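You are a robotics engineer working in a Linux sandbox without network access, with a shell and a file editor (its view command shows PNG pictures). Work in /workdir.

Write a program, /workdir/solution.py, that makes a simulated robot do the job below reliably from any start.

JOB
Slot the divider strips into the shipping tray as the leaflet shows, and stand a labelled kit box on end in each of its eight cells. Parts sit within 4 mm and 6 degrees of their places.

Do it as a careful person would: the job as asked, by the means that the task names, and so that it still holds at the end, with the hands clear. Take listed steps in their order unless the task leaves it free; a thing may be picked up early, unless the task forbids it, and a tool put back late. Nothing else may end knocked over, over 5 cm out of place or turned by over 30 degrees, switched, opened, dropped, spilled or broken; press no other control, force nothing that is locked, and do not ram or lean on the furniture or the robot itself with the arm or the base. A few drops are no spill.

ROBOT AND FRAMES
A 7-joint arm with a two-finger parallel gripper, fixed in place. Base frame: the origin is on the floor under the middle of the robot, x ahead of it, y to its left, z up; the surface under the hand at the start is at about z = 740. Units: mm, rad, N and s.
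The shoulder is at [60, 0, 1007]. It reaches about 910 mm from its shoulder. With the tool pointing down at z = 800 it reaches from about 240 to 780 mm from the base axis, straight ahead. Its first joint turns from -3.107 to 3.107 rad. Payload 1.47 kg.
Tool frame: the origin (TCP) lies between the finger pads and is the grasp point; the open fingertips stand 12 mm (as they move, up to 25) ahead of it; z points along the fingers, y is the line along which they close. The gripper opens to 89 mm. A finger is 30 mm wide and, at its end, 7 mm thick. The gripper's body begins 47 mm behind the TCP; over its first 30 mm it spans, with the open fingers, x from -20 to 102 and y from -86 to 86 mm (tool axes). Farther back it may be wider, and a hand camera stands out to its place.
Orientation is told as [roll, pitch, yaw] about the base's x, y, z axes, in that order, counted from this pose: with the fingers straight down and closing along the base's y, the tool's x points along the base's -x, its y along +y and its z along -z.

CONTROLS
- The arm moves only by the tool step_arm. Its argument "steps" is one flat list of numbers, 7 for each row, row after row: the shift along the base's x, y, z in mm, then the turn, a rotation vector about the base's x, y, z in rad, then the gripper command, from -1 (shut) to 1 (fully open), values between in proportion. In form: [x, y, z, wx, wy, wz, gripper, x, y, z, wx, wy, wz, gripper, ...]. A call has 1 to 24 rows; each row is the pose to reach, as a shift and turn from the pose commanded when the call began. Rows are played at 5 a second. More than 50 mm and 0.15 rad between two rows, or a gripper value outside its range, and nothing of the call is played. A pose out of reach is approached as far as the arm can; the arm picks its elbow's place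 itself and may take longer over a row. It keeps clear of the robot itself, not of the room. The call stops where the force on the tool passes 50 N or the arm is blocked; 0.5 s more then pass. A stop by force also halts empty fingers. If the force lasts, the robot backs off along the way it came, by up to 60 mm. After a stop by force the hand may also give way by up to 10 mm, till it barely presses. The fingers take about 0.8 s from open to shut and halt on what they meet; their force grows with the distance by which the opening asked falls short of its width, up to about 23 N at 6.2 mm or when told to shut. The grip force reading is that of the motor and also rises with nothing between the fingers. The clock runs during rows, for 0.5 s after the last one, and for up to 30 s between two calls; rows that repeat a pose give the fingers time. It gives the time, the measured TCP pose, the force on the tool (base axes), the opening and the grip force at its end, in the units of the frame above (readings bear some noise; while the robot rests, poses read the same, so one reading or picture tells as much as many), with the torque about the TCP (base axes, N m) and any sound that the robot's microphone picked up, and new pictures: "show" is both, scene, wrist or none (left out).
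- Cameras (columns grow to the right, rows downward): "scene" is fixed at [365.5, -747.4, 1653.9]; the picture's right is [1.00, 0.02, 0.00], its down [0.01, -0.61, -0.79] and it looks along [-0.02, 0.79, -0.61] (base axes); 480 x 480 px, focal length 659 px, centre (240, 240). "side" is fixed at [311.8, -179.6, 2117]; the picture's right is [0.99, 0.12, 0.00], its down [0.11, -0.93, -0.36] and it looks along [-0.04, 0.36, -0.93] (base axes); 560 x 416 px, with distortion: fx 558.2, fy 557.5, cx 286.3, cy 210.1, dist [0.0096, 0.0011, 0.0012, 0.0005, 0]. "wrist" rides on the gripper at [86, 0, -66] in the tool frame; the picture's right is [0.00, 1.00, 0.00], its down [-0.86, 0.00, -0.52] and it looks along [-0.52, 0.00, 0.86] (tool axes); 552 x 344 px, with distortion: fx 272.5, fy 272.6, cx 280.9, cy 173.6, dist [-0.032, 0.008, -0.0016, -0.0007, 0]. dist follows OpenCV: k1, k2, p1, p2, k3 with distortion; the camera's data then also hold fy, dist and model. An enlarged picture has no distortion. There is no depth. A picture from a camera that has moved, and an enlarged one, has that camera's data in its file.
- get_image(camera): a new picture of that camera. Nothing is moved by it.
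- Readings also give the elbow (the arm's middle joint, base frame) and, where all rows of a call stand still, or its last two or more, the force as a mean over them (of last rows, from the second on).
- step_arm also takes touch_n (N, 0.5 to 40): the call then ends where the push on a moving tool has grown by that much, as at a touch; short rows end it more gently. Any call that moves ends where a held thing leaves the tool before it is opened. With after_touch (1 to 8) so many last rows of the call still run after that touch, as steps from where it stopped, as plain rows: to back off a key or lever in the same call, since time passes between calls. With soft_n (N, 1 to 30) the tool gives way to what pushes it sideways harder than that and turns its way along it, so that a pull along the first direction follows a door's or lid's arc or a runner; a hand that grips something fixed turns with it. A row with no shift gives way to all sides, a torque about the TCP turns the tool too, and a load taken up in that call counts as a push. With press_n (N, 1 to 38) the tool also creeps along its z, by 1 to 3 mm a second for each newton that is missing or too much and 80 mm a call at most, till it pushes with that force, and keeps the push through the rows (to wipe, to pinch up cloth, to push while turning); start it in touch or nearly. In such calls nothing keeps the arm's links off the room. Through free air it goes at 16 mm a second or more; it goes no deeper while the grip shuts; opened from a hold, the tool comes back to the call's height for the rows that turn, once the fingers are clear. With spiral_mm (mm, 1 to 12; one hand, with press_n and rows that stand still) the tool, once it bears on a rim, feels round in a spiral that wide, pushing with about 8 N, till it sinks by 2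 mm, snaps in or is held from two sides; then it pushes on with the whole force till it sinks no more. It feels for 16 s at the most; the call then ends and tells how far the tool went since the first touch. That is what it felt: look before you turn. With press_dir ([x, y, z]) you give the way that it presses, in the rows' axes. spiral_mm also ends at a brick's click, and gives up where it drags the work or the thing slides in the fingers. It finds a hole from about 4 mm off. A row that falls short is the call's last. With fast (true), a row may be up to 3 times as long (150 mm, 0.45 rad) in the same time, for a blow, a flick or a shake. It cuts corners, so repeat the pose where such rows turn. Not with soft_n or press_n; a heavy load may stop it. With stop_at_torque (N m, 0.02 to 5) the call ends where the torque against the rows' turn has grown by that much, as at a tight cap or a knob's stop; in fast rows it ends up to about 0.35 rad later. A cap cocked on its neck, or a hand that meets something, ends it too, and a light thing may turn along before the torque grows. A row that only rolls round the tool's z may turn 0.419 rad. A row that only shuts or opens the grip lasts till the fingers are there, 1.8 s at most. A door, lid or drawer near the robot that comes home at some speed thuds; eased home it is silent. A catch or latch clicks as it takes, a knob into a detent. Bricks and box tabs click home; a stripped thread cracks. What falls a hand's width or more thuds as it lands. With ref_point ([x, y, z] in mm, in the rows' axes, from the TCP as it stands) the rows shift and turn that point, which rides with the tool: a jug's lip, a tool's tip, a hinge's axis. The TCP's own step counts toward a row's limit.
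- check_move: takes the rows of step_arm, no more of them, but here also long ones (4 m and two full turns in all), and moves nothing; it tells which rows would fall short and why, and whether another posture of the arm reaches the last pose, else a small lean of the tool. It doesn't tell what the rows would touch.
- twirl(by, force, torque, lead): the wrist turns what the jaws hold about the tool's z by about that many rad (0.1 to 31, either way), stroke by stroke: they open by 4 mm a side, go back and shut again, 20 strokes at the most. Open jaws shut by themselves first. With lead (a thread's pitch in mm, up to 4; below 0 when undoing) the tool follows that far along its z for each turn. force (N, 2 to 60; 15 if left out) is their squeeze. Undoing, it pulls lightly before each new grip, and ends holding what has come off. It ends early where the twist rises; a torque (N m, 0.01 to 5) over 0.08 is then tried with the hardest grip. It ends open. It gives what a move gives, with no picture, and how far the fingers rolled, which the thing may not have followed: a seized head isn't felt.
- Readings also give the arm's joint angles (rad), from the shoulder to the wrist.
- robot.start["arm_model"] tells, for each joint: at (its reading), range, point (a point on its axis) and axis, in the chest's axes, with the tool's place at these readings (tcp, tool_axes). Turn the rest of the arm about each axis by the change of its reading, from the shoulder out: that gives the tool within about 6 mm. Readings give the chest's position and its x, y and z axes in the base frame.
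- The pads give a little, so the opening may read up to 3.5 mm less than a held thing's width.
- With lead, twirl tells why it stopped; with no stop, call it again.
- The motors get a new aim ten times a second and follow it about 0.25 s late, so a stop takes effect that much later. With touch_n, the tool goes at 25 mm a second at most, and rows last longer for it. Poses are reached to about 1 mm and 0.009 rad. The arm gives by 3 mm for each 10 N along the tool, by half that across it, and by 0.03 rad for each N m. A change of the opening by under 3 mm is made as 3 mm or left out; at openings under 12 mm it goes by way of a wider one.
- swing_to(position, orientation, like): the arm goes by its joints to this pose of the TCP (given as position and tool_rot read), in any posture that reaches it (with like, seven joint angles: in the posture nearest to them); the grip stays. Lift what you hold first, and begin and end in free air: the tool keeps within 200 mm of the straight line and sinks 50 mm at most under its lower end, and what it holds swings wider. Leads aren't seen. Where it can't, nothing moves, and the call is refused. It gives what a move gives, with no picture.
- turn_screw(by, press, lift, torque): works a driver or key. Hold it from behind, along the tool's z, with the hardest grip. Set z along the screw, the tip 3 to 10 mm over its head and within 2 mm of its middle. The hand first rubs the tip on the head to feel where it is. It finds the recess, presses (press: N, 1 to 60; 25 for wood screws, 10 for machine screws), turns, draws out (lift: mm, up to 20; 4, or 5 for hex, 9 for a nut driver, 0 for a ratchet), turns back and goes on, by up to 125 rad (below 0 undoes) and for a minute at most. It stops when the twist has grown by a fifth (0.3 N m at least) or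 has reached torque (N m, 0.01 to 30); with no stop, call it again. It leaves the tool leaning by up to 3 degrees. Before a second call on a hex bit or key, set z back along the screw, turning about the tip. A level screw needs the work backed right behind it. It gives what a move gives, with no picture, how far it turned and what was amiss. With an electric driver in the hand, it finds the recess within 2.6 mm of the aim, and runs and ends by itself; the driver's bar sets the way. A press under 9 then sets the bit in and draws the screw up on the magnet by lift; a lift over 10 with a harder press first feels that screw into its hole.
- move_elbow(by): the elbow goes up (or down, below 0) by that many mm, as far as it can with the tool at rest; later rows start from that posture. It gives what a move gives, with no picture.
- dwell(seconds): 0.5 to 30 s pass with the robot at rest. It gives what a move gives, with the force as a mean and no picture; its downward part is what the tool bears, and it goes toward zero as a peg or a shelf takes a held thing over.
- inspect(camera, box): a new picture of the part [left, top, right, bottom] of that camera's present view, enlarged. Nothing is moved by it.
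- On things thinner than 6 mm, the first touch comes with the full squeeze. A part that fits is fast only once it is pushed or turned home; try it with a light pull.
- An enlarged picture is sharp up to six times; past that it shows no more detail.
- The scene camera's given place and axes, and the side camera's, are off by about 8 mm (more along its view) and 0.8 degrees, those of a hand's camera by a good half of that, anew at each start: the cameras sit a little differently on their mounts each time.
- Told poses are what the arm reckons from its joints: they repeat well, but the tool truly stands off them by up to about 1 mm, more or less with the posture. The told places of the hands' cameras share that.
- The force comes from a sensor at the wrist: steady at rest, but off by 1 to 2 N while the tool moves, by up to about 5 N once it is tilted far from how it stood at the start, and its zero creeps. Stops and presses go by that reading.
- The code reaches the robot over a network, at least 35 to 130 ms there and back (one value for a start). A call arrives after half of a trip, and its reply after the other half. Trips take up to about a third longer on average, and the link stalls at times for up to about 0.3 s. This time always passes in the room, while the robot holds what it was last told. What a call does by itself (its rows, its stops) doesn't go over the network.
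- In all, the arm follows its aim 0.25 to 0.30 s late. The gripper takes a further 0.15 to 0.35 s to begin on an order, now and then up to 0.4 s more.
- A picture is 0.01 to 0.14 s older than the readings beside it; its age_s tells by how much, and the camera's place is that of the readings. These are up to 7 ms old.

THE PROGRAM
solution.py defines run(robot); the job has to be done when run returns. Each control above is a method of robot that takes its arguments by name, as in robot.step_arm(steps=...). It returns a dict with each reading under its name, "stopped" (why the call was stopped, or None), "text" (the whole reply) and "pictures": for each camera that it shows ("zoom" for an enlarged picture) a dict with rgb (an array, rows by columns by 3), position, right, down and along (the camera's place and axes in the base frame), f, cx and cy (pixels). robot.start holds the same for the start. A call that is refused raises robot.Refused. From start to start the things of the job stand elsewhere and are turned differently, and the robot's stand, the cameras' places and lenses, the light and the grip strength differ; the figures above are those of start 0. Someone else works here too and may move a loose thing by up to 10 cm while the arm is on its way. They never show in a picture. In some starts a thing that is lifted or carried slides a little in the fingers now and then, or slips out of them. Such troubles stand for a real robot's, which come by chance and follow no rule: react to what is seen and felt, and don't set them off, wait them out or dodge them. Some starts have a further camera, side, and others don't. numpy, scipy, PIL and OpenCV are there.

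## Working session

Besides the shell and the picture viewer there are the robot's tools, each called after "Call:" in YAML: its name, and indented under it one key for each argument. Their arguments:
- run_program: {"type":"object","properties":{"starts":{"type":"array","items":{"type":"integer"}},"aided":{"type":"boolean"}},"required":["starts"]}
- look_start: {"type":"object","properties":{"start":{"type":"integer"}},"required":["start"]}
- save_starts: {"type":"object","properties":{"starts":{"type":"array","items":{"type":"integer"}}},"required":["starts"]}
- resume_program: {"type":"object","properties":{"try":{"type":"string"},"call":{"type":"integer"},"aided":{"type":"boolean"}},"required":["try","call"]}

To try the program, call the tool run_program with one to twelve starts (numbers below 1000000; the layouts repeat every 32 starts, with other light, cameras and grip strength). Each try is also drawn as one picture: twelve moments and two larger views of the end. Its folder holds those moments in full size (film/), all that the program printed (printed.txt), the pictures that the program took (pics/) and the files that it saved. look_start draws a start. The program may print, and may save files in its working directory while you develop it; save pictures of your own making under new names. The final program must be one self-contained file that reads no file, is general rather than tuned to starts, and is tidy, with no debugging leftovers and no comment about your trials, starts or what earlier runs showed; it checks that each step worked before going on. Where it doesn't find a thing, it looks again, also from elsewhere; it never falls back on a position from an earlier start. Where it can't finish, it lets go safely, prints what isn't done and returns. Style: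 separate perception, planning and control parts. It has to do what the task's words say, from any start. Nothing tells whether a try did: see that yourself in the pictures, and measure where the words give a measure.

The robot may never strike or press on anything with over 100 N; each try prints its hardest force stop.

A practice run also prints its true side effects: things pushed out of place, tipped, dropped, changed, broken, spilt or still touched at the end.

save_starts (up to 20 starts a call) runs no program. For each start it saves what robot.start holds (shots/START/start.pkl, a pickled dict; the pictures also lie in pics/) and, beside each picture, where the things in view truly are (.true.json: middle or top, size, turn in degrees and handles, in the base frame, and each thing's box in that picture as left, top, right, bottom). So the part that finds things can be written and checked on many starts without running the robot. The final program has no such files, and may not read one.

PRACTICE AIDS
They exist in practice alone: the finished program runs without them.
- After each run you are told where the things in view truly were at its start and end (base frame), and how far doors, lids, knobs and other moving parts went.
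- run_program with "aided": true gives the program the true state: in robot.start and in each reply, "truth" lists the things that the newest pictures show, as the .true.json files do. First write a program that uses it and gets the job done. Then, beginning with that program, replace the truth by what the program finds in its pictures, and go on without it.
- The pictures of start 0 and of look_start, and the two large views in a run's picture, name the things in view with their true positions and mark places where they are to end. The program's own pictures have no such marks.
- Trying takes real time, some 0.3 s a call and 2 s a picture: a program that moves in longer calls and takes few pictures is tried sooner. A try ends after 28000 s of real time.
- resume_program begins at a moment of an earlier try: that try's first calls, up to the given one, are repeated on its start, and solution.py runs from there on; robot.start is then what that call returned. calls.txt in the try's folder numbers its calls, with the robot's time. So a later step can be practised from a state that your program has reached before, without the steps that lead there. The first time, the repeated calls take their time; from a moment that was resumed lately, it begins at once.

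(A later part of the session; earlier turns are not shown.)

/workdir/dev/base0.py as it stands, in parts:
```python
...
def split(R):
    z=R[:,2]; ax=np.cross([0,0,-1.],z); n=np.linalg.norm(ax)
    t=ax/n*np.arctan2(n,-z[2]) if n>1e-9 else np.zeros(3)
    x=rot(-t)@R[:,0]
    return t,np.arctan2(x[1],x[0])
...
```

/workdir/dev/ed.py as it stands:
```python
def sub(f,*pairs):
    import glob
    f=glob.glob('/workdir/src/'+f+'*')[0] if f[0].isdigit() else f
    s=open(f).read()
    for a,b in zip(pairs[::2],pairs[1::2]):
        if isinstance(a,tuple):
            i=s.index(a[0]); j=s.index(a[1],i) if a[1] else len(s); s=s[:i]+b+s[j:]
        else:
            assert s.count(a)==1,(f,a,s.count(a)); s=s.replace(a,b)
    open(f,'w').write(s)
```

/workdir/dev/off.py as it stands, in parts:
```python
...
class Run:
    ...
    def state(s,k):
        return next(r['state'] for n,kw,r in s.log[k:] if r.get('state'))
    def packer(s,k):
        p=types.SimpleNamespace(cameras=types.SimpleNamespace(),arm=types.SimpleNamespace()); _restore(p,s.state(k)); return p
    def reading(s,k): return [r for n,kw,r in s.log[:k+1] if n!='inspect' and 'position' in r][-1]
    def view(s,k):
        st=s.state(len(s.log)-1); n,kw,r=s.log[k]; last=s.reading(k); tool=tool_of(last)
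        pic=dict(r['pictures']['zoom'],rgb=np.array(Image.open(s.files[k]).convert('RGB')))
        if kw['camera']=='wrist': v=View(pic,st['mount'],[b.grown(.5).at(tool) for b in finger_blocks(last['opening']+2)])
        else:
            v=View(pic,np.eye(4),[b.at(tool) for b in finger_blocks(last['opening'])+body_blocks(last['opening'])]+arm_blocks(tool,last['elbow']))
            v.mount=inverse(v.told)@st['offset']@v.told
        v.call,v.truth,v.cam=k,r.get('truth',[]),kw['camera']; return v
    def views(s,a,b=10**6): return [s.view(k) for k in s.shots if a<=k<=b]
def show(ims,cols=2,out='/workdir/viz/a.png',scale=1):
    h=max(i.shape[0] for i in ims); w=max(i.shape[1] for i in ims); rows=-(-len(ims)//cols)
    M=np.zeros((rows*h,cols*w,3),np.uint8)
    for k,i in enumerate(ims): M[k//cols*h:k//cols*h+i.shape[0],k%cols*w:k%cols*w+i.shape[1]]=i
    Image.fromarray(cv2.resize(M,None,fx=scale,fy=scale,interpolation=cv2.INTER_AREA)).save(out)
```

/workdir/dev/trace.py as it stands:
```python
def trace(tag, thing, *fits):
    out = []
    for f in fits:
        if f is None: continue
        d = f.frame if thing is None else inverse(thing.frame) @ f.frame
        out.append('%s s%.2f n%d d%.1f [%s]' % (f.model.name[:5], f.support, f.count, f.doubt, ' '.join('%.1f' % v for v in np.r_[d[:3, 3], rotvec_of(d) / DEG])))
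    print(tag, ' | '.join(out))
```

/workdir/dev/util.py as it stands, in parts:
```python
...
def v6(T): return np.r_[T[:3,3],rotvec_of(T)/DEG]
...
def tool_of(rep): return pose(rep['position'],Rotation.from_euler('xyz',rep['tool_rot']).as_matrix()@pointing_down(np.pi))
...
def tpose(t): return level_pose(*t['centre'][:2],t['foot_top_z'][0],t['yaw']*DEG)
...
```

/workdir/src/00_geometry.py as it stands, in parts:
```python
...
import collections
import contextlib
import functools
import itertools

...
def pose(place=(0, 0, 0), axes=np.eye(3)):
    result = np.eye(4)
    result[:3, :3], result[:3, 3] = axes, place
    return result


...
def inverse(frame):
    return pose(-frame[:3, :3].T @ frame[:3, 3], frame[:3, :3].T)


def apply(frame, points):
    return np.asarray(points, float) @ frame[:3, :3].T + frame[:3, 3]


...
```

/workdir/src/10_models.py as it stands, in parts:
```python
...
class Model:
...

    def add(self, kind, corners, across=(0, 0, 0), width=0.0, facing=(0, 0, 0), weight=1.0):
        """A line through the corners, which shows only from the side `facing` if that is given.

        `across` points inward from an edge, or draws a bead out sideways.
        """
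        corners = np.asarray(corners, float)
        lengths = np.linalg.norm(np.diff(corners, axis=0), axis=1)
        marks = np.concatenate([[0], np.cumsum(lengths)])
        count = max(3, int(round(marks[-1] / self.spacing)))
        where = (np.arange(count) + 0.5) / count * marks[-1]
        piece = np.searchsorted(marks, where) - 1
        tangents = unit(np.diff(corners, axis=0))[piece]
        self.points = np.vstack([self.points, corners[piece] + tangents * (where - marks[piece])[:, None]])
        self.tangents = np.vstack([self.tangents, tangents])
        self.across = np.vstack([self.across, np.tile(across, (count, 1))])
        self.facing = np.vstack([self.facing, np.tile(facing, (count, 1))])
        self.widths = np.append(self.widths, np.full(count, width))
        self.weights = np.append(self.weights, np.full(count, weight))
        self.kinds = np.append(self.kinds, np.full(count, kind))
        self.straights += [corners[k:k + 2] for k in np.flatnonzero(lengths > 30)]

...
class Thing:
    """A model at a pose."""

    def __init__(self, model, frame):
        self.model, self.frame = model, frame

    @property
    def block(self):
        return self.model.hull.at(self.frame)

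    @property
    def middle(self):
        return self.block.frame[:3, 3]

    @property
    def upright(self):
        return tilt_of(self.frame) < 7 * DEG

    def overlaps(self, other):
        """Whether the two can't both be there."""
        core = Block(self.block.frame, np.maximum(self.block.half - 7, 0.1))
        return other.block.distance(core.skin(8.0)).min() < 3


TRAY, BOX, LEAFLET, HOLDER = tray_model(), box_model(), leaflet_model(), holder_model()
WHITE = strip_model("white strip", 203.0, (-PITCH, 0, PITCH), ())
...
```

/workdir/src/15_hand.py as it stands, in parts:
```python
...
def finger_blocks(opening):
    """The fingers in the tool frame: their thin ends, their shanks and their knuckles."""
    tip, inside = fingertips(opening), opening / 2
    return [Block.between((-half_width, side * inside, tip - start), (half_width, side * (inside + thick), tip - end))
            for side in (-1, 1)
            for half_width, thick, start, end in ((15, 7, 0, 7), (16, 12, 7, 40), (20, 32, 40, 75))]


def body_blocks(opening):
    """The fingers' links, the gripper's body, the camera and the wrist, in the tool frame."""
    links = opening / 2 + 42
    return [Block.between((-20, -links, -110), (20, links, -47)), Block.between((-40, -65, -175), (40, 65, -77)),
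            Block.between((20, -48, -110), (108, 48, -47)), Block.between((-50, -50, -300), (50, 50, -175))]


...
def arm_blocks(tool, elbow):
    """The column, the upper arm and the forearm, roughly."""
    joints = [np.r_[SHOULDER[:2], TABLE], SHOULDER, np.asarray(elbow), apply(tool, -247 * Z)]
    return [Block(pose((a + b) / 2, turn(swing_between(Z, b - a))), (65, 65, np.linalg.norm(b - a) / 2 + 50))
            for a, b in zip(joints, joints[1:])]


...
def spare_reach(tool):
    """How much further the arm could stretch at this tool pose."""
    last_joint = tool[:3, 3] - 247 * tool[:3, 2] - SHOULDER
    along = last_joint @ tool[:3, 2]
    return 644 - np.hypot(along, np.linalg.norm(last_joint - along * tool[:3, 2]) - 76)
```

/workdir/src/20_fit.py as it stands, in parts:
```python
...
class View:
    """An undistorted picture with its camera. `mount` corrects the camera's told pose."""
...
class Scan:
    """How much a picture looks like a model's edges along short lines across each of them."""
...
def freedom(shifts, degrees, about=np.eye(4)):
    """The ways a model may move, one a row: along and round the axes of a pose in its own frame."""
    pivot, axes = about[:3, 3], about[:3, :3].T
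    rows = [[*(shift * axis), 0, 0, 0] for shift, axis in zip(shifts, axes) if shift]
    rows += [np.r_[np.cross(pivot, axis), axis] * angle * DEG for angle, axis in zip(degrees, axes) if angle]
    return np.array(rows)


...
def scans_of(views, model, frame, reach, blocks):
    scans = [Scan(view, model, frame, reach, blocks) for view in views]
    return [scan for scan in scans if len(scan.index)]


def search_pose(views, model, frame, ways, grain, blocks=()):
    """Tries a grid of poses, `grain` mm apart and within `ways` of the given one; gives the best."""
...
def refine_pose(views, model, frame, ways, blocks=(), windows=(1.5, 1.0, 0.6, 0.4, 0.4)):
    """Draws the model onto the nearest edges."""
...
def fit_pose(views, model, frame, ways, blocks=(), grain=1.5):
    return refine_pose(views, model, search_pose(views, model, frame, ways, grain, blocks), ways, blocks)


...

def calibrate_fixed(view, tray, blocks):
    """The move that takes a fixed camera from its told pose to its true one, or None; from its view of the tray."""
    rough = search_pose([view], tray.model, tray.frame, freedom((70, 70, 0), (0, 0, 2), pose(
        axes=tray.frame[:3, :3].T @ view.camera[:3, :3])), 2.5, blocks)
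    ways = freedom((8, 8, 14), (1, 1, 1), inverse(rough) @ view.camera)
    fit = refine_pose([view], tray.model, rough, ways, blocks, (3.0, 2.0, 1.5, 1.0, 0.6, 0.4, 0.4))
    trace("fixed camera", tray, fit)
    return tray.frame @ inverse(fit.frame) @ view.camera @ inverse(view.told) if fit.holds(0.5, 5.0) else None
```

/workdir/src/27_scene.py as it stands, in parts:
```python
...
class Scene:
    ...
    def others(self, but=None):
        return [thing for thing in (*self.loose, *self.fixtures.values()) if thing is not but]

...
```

View /workdir/viz/a.png

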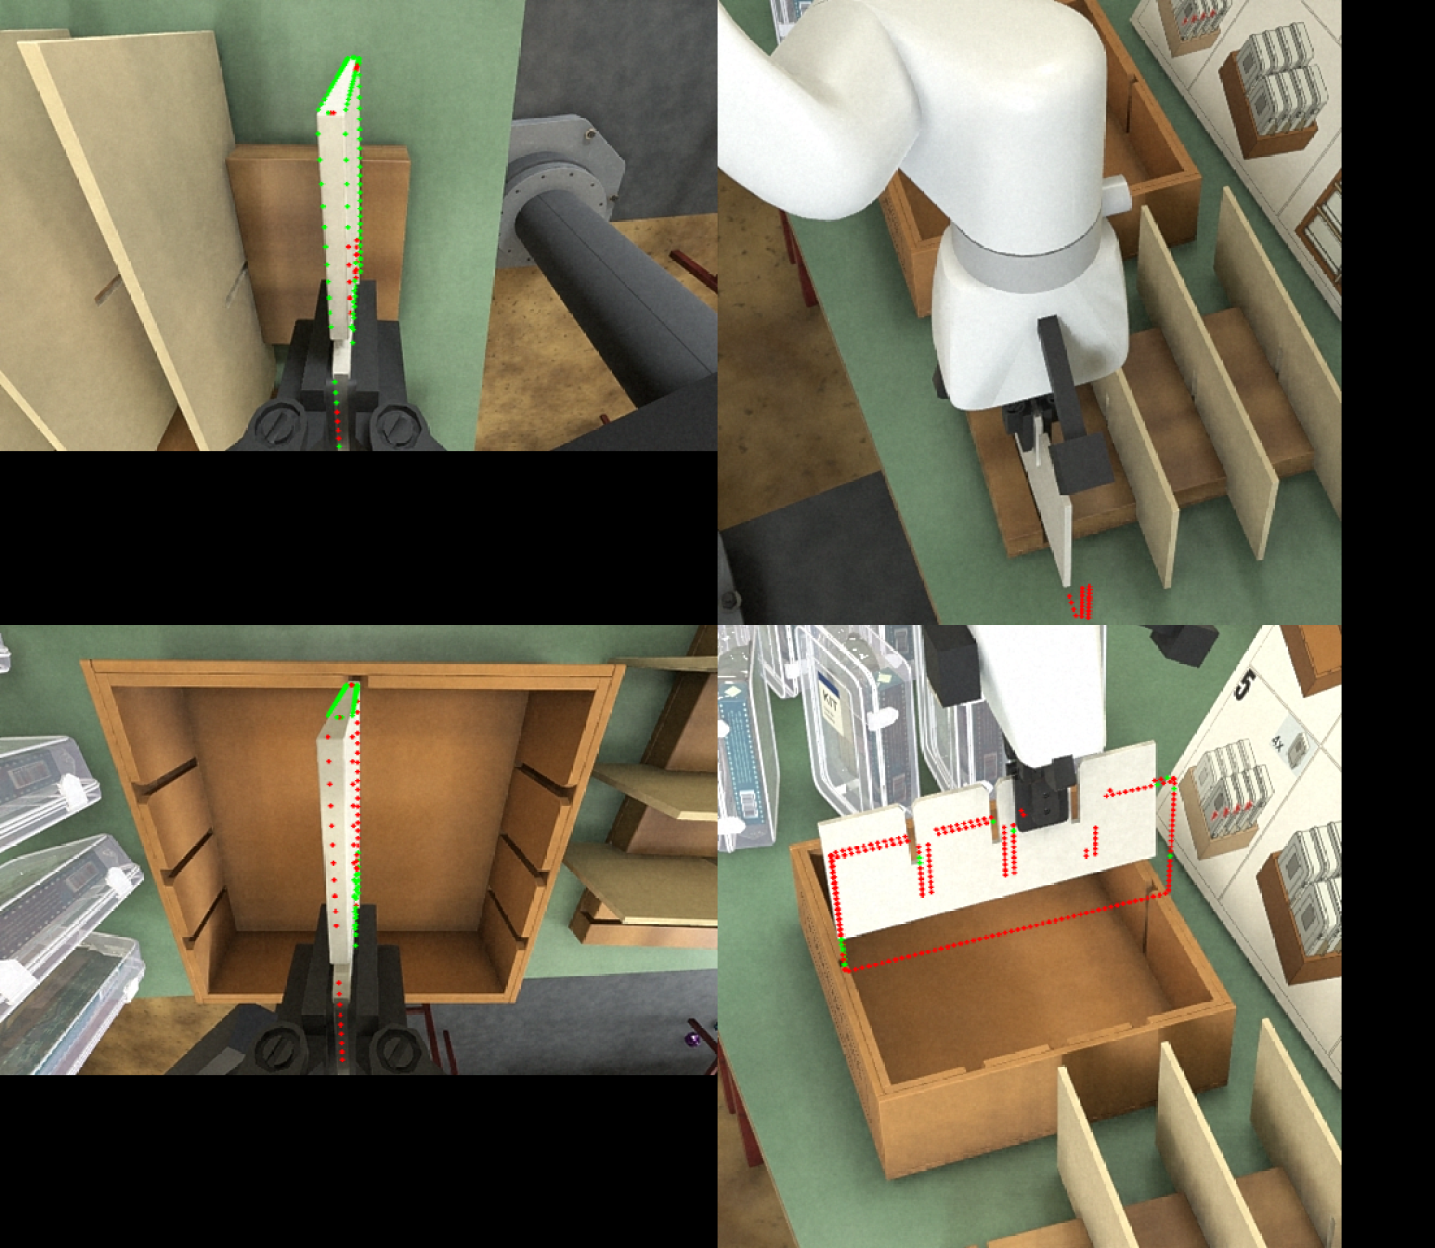

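```bash
cd /workdir && cat > /tmp/e.py <<'EOF'
exec(open('/workdir/dev/ed.py').read())
sub('00','import contextlib\n','import contextlib\nimport copy\n')
sub('10','''    def add(self, kind''','''    @property
    def pieces(self):
        return [self]

    def at(self, frame):
        """The model's looks at a pose."""
        moved = copy.copy(self)
        moved.points, moved.opaque = apply(frame, self.points), [block.at(frame) for block in self.opaque]
        moved.tangents, moved.across, moved.facing = np.array([self.tangents, self.across, self.facing]) @ frame[:3, :3].T
        return moved

    def add(self, kind''',
'TRAY, BOX, LEAFLET, HOLDER =','''class Group:
    """Several things that are fitted as one model."""

    name = "group"

    def __init__(self, things):
        self.pieces = [thing.model.at(thing.frame) for thing in things]
        self.points = np.vstack([piece.points for piece in self.pieces])
        opaque = [block for piece in self.pieces for block in piece.opaque]
        for piece in self.pieces:
            piece.opaque = opaque


TRAY, BOX, LEAFLET, HOLDER =''')
sub('20','Scan(view, model, frame, reach, blocks) for view in views]','Scan(view, piece, frame, reach, blocks) for view in views for piece in model.pieces]',
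('def calibrate_fixed',None),'''def calibrate_fixed(views, things):
    """The move that takes a fixed camera from its told pose to its true one, or None; the first view is a wide one."""
    group, camera = Group(things), views[0].told
    middle = pose(group.points.mean(axis=0), camera[:3, :3])
    frame = search_pose(views[:1], group, np.eye(4), freedom((75, 75, 0), (0, 0, 2.5), middle), 4.0)
    frame = search_pose(views, group, frame, freedom((5, 5, 30), (0, 0, 0.7), middle), 2.0)
    fit = refine_pose(views, group, frame, freedom((8, 8, 14), (1, 1, 1), middle), (), (3, 2, 1.5, 1, 0.6, 0.4, 0.4))
    trace("fixed camera", None, fit)
    return inverse(fit.frame) if fit.support > 0.55 and fit.count > 400 else None


''')
EOF
python3 /tmp/e.py; cat > dev/t9.py <<'EOF'
exec(open('/workdir/dev/off.py').read())
ims=[]
for d in sorted(x.split('/')[-1] for a in sys.argv[1:] for x in glob.glob(f'/workdir/runs/{a}*')):
    R=Run(d); ks=[k for k in R.shots if R.log[k][1]['camera']=='scene']; sc=R.packer(ks[0]).scene
    z=R.view(ks[0]); z.mount=np.eye(4)
    first=pickle.load(open(R.d+'/first.pkl','rb')); T=tool_of(first)
    w=View(first['pictures']['scene'],np.eye(4),[b.at(T) for b in finger_blocks(88)+body_blocks(88)]+arm_blocks(T,first['elbow']))
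    t0=time.time(); off=calibrate_fixed([w,z],[sc.tray,*sc.others()]); dt=time.time()-t0
    out=[]
    for o in (R.state(len(R.log)-1)['offset'],off):
        if o is None or len(ks)<3: continue
        v=R.view(ks[2]); v.mount=inverse(v.told)@o@v.told; t=[t for t in v.truth if 'white' in t['name']]
        if not t or t[0]['tilt']>5: continue
        F=tpose(t[0]); f=fit_pose([v],WHITE,F,freedom((5,0,5),(0,1,0))); out.append('s%.2f %s'%(f.support,v6(inverse(F)@f.frame)[[0,2]]))
    print('   ',d,'%.1fs'%dt,out); ims.append(z.rgb.astype(np.uint8))
show(ims[:12],4,scale=.6)
EOF
python3 dev/t9.py 029 021 2>&1 | paste - - | sed 's/fixed camera group//' | cut -c1-200
```

```text
 s0.77 n4243 d0.7 [-12.9 6.8 -11.5 -0.1 0.3 0.2]	    021_start32 1.5s ['s0.97 [-0.38  0.75]', 's0.96 [-0.27  0.28]']
 s0.84 n3543 d0.9 [-24.2 -9.1 11.4 -0.3 0.9 0.1]	    021_start33 1.3s ['s0.70 [ 1.11 -0.94]', 's0.71 [ 0.89 -0.63]']
 s0.81 n4440 d0.6 [-27.7 11.6 -13.2 0.4 0.9 -0.2]	    021_start34 1.9s ['s0.88 [-0.44  1.71]', 's0.92 [0.42 1.08]']
 s0.86 n4785 d0.5 [-10.8 14.5 -0.9 -0.1 0.4 0.7]	    021_start35 2.2s ['s0.95 [-1.32  0.88]', 's0.96 [-1.22  0.72]']
 s0.84 n4695 d0.6 [4.1 24.7 0.7 0.5 -0.2 -0.4]	    021_start36 1.7s ['s0.97 [-0.45  0.63]', 's0.71 [-1.73  0.28]']
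 s0.82 n4088 d0.8 [-27.1 8.6 -1.5 0.3 0.5 0.4]	    021_start37 1.5s ['s0.80 [ 0.94 -0.64]', 's0.82 [0.53 0.04]']
 s0.78 n4286 d0.7 [12.3 24.5 9.1 0.6 -0.1 -0.1]	    021_start38 1.8s ['s0.75 [ 1.15 -0.53]', 's0.77 [ 1.   -0.32]']
 s0.83 n4661 d0.5 [18.3 -28.3 3.5 -0.9 0.0 0.9]	    021_start39 1.6s ['s0.92 [-0.92  0.89]', 's0.95 [-0.64  0.86]']
 s0.80 n3689 d1.0 [-11.0 1.8 -14.9 -0.2 0.2 0.4]	    021_start40 1.5s ['s0.95 [ 1.38 -1.84]', 's0.95 [ 1.2  -1.51]']
 s0.80 n4690 d0.6 [23.0 29.3 -16.8 1.0 -0.1 0.4]	    021_start41 2.0s ['s0.91 [-2.25  1.51]', 's0.96 [-1.34  0.82]']
 s0.81 n4211 d0.5 [-2.5 5.6 -10.2 0.0 0.5 0.3]	    021_start42 1.5s ['s0.85 [-2.19 -0.04]', 's0.92 [-1.58 -0.29]']
 s0.78 n4676 d0.7 [-7.1 -15.8 -13.5 -0.4 0.4 0.2]	    021_start43 1.6s ['s0.90 [0.22 0.75]', 's0.91 [0.23 0.57]']
 s0.78 n4442 d0.6 [16.2 -15.3 20.1 -0.2 -0.8 0.0]	    029_start68 2.6s ['s0.99 [-0.66  0.96]', 's0.99 [-0.63  0.95]']
 s0.82 n3997 d0.5 [-11.8 -4.0 7.6 -0.3 0.1 0.1]	    029_start69 2.2s ['s0.95 [-0.66  4.54]', 's0.94 [-0.54  4.49]']
 s0.81 n4391 d0.7 [13.6 2.8 -8.4 -0.1 -0.4 -0.2]	    029_start70 2.2s ['s0.83 [ 0.05 -0.05]', 's0.86 [0.12 0.09]']
 s0.78 n4587 d0.6 [-18.0 -4.9 -4.8 -0.1 0.4 -0.1]	    029_start71 2.4s ['s0.83 [0.21 1.98]', 's0.82 [-0.17  2.21]']
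 s0.83 n5144 d0.4 [31.3 -16.5 -0.2 -0.7 -0.3 0.4]	    029_start72 2.6s ['s0.97 [1.83 1.63]', 's0.98 [1.71 1.76]']
 s0.84 n4169 d0.6 [-10.6 -14.3 4.0 -0.5 0.3 0.1]	    029_start73 2.0s ['s0.88 [-0.65  1.34]', 's0.87 [-0.48  1.14]']
 s0.82 n4588 d0.5 [-13.4 -20.8 10.4 -0.6 -0.2 -0.9]	    029_start74 1.9s ['s0.97 [-0.4   0.44]', 's0.98 [-0.53  0.59]']
 s0.80 n3982 d0.7 [-15.7 8.2 -13.3 0.1 0.5 0.2]	    029_start76 1.4s ['s0.20 [-3.07  2.89]', 's0.79 [1.88 2.27]']
 s0.82 n4501 d0.6 [-37.3 -21.3 13.6 -0.7 0.8 -0.1]	    029_start77 2.5s ['s0.90 [0.14 0.18]', 's0.89 [0.35 0.11]']
 s0.75 n4411 d0.8 [6.6 -29.9 -22.1 -1.0 -0.1 -0.2]	    029_start78 1.6s ['s0.65 [0.21 0.25]', 's0.72 [0.22 0.07]']
```

View /workdir/viz/a.png

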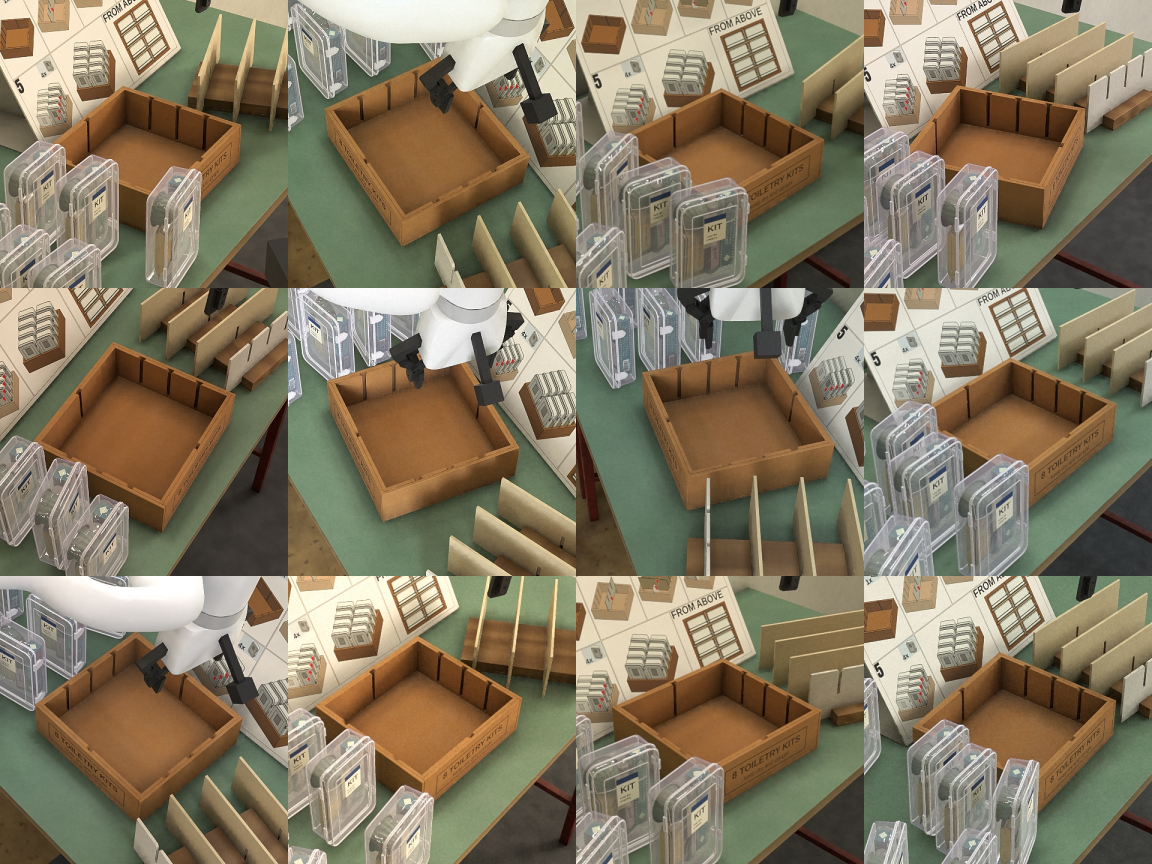

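```bash
cd /workdir && python3 - <<'EOF'
exec(open('/workdir/dev/off.py').read())
R=Run('029_start76'); n,kw,r=R.log[87]; print(np.reshape(kw['steps'],(-1,7))[-1], len(kw['steps'])//7); print(r['text'][:700]); print(R.reading(86)['position'],R.reading(86)['tool_rot'], spare_reach(tool_of(r)))
R=Run('029_start77')
for k in (168,169,170,171): 
    n,kw,r=R.log[k]; print(k,n,r.get('t'),r.get('opening'),[ (t['centre'],t['tilt']) for t in r.get('truth',[]) if 'box' in t['name'] and np.linalg.norm(np.array(t['centre'][:2])-(355,370))<40])
print(np.reshape(kw['steps'],(-1,7))[:7,:3])
EOF
```

```text
[-12.99  -9.27 270.71   0.26  -0.36   0.    -1.  ] 14
t: 147.4
position: [480.4, 302.7, 1130.0]
tool_rot: [0.103, -0.286, -2.487]
contact_force: [0.4, 0.4, -0.1]
ft_torque: [-0.06, 0.05, -0.01]
opening: 4.0
gripper_force: 20.5
joint angles: [0.585, 0.576, 0.199, 0.742, -0.209, 2.121, 0.014]
elbow: [224.0, 120.9, 1224.8]
joints allow a turn about the tool's z of: [3.142, -3.142]
chest position: [-0.0, -0.1, 1006.9]
chest axes: [[1.0, 0.0, 0.0], [0.0, 1.0, 0.0], [0.0, 0.0, 1.0]]
[501.1, 320.0, 876.6] [0.077, -0.656, -2.469] 4.700605698332652
168 inspect None None [([345.0, 375.0, 827.0], 0)]
169 inspect None None [([345.0, 375.0, 827.0], 0)]
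170 step_arm 292.8 42.0 [([363.0, 367.0, 827.0], 0)]
171 step_arm 294.7 11.2 [([382.0, 386.0, 815.0], 0)]
[[  0.     0.     6.58]
 [  0.     0.    21.93]
 [  0.     0.    43.85]
 [  0.     0.    65.78]
 [  0.     0.    87.71]
 [  0.     0.   109.63]
 [  0.     0.   131.56]]
```

```bash
cd /workdir && for r in 018 019 020; do echo == $r; grep -E "^H" runs/${r}_start4/printed.txt | cut -c1-130 | head -24; done; diff <(sed -n '/^def attempt/,/^import pickle/p' runs/020_start4/solution.py) <(sed -n '/^def attempt/,$p' dev/exp4.py) | head -30
```

```text
== 018
H flat [([728.0, -75.0, 761.0], -45.0, 90, [740.0, 782.0])] [-0.3, 0.4, 1.2]
H roll 15 90.4 [([722.0, -68.0, 770.0], -45.0, 90, [739.0, 801.0])] [1.5, -3.1, 14.9]
H roll 35 90.4 [([710.0, -54.0, 783.0], -45.0, 90, [739.0, 827.0])] [0.7, -3.4, 15.1]
H roll 55 90.4 [([697.0, -41.0, 791.0], -45.0, 90, [739.0, 842.0])] [-1.0, -3.2, 13.6]
H the arm stopped in row 9: the held thing left the tool; the commanded pose is now the measured one
H after [([721.0, -67.0, 761.0], -44.0, 90, [740.0, 782.0])] [-1.4, -1.9, 0.5]
H flat [([721.0, -67.0, 761.0], -44.0, 90, [740.0, 782.0])] [-1.4, -1.9, 0.5]
H roll 15 90.0 [([712.0, -58.0, 773.0], -43.0, 90, [739.0, 806.0])] [0.4, -1.8, 8.6]
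H roll 35 85.6 [([698.0, -43.0, 786.0], -44.0, 90, [739.0, 832.0])] [-4.6, -0.8, 15.7]
H roll 55 87.2 [([685.0, -30.0, 792.0], -43.0, 90, [739.0, 845.0])] [-3.0, -0.1, 10.2]
H the arm stopped in row 4: the held thing left the tool; the commanded pose is now the measured one
H after [([713.0, -58.0, 761.0], -44.0, 90, [740.0, 782.0])] [-1.2, -1.6, 0.6]
H flat [([713.0, -58.0, 761.0], -44.0, 90, [740.0, 782.0])] [-1.2, -1.6, 0.6]
H the arm stopped in row 12: the held thing left the tool; the commanded pose is now the measured one
H after [([705.0, -49.0, 761.0], -43.0, 90, [740.0, 782.0])] [-0.5, 0.7, -0.5]
== 019
== 020
H measured [-0.51  1.05  0.72] true [-0.42  0.76] tray err [-0.66 -1.45]
H measured [-2.02 -1.28  0.58] true [-2.03 -2.27] tray err [-0.55 -1.48]
H measured [-1.67 -1.08 -0.03] true [-1.97 -2.11] tray err [-0.48 -1.32]
H measured [ 0.05 -0.47  0.48] true [ 0.12 -2.04] tray err [-0.4  -1.59]
H measured [-0.7  -0.48  0.46] true [-1.37 -0.89] tray err [-0.72 -1.44]
H measured [ 0.2  -0.69  1.09] true [-0.81 -1.79] tray err [-0.79 -1.28]
H measured [-0.38 -0.39  0.54] true [-1.91 -1.03] tray err [-1.07 -0.99]
H measured [-0.43  0.03  0.22] true [-1.17 -0.79] tray err [-0.86 -1.14]
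0a1,25
> def attempt(p, rec, at, roll, squeeze, push):
>     arm = p.arm
>     t = seen(p, rec, 'flat', at)[0]
>     base = level_pose(*t['centre'][:2], TABLE, (t['yaw'] - 90) * DEG) @ pose(-49 * Y)
>     vb = 42 - 88.8 * np.sin(roll)
>     tool = turned_about(pose((0, 98 - 44.4, vb + fingertips(88.8)), pointing_down(0)), np.array([0, 98., vb]), -roll * X)
>     p.travel(base @ shifted(tool, (0, 5, 50)))
>     arm.move(base @ shifted(tool, (0, 5, 5)), touch=4.)
>     arm.move(base @ shifted(tool, (0, -3, 5)), touch=4.)
>     arm._play([arm.tool] * 5, press_n=13., press_dir=[0, 0, -1])
>     edge = apply(base, -3 * Y)
>     arm.asked_opening = 89 - squeeze
>     start = arm.tool
>     at_angle = lambda a: shifted(turned_about(start, edge, base[:3, 0] * a * DEG), -base[:3, 1] * min(a, 30) * push)
>     for _ in range(8):
>         a0 = apart(start, arm.tool)[1] / DEG
>         if a0 > 77: break
>         a1 = min(a0 + 30, 80)
>         off = arm.tool[:3, 3] - at_angle(a0)[:3, 3]
>         try: arm._play([shifted(at_angle(a), off) for a in np.linspace(a0, a1, int((a1 - a0) / 1.7) + 2)[1:]], press_n=13., press_dir=[0, 0, -1])
>         except Trouble as e: print('H', str(e)[:50])
>         seen(p, rec, f'roll {apart(start, arm.tool)[1] / DEG:.0f} {arm.opening}', at)
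>     arm.move(shifted(arm.tool, -30 * base[:3, 1] + 12 * Z), speed=30.)
>     seen(p, rec, 'end', at)
>     arm.move(arm.tool @ pose(-30 * Z), speed=30.)
```

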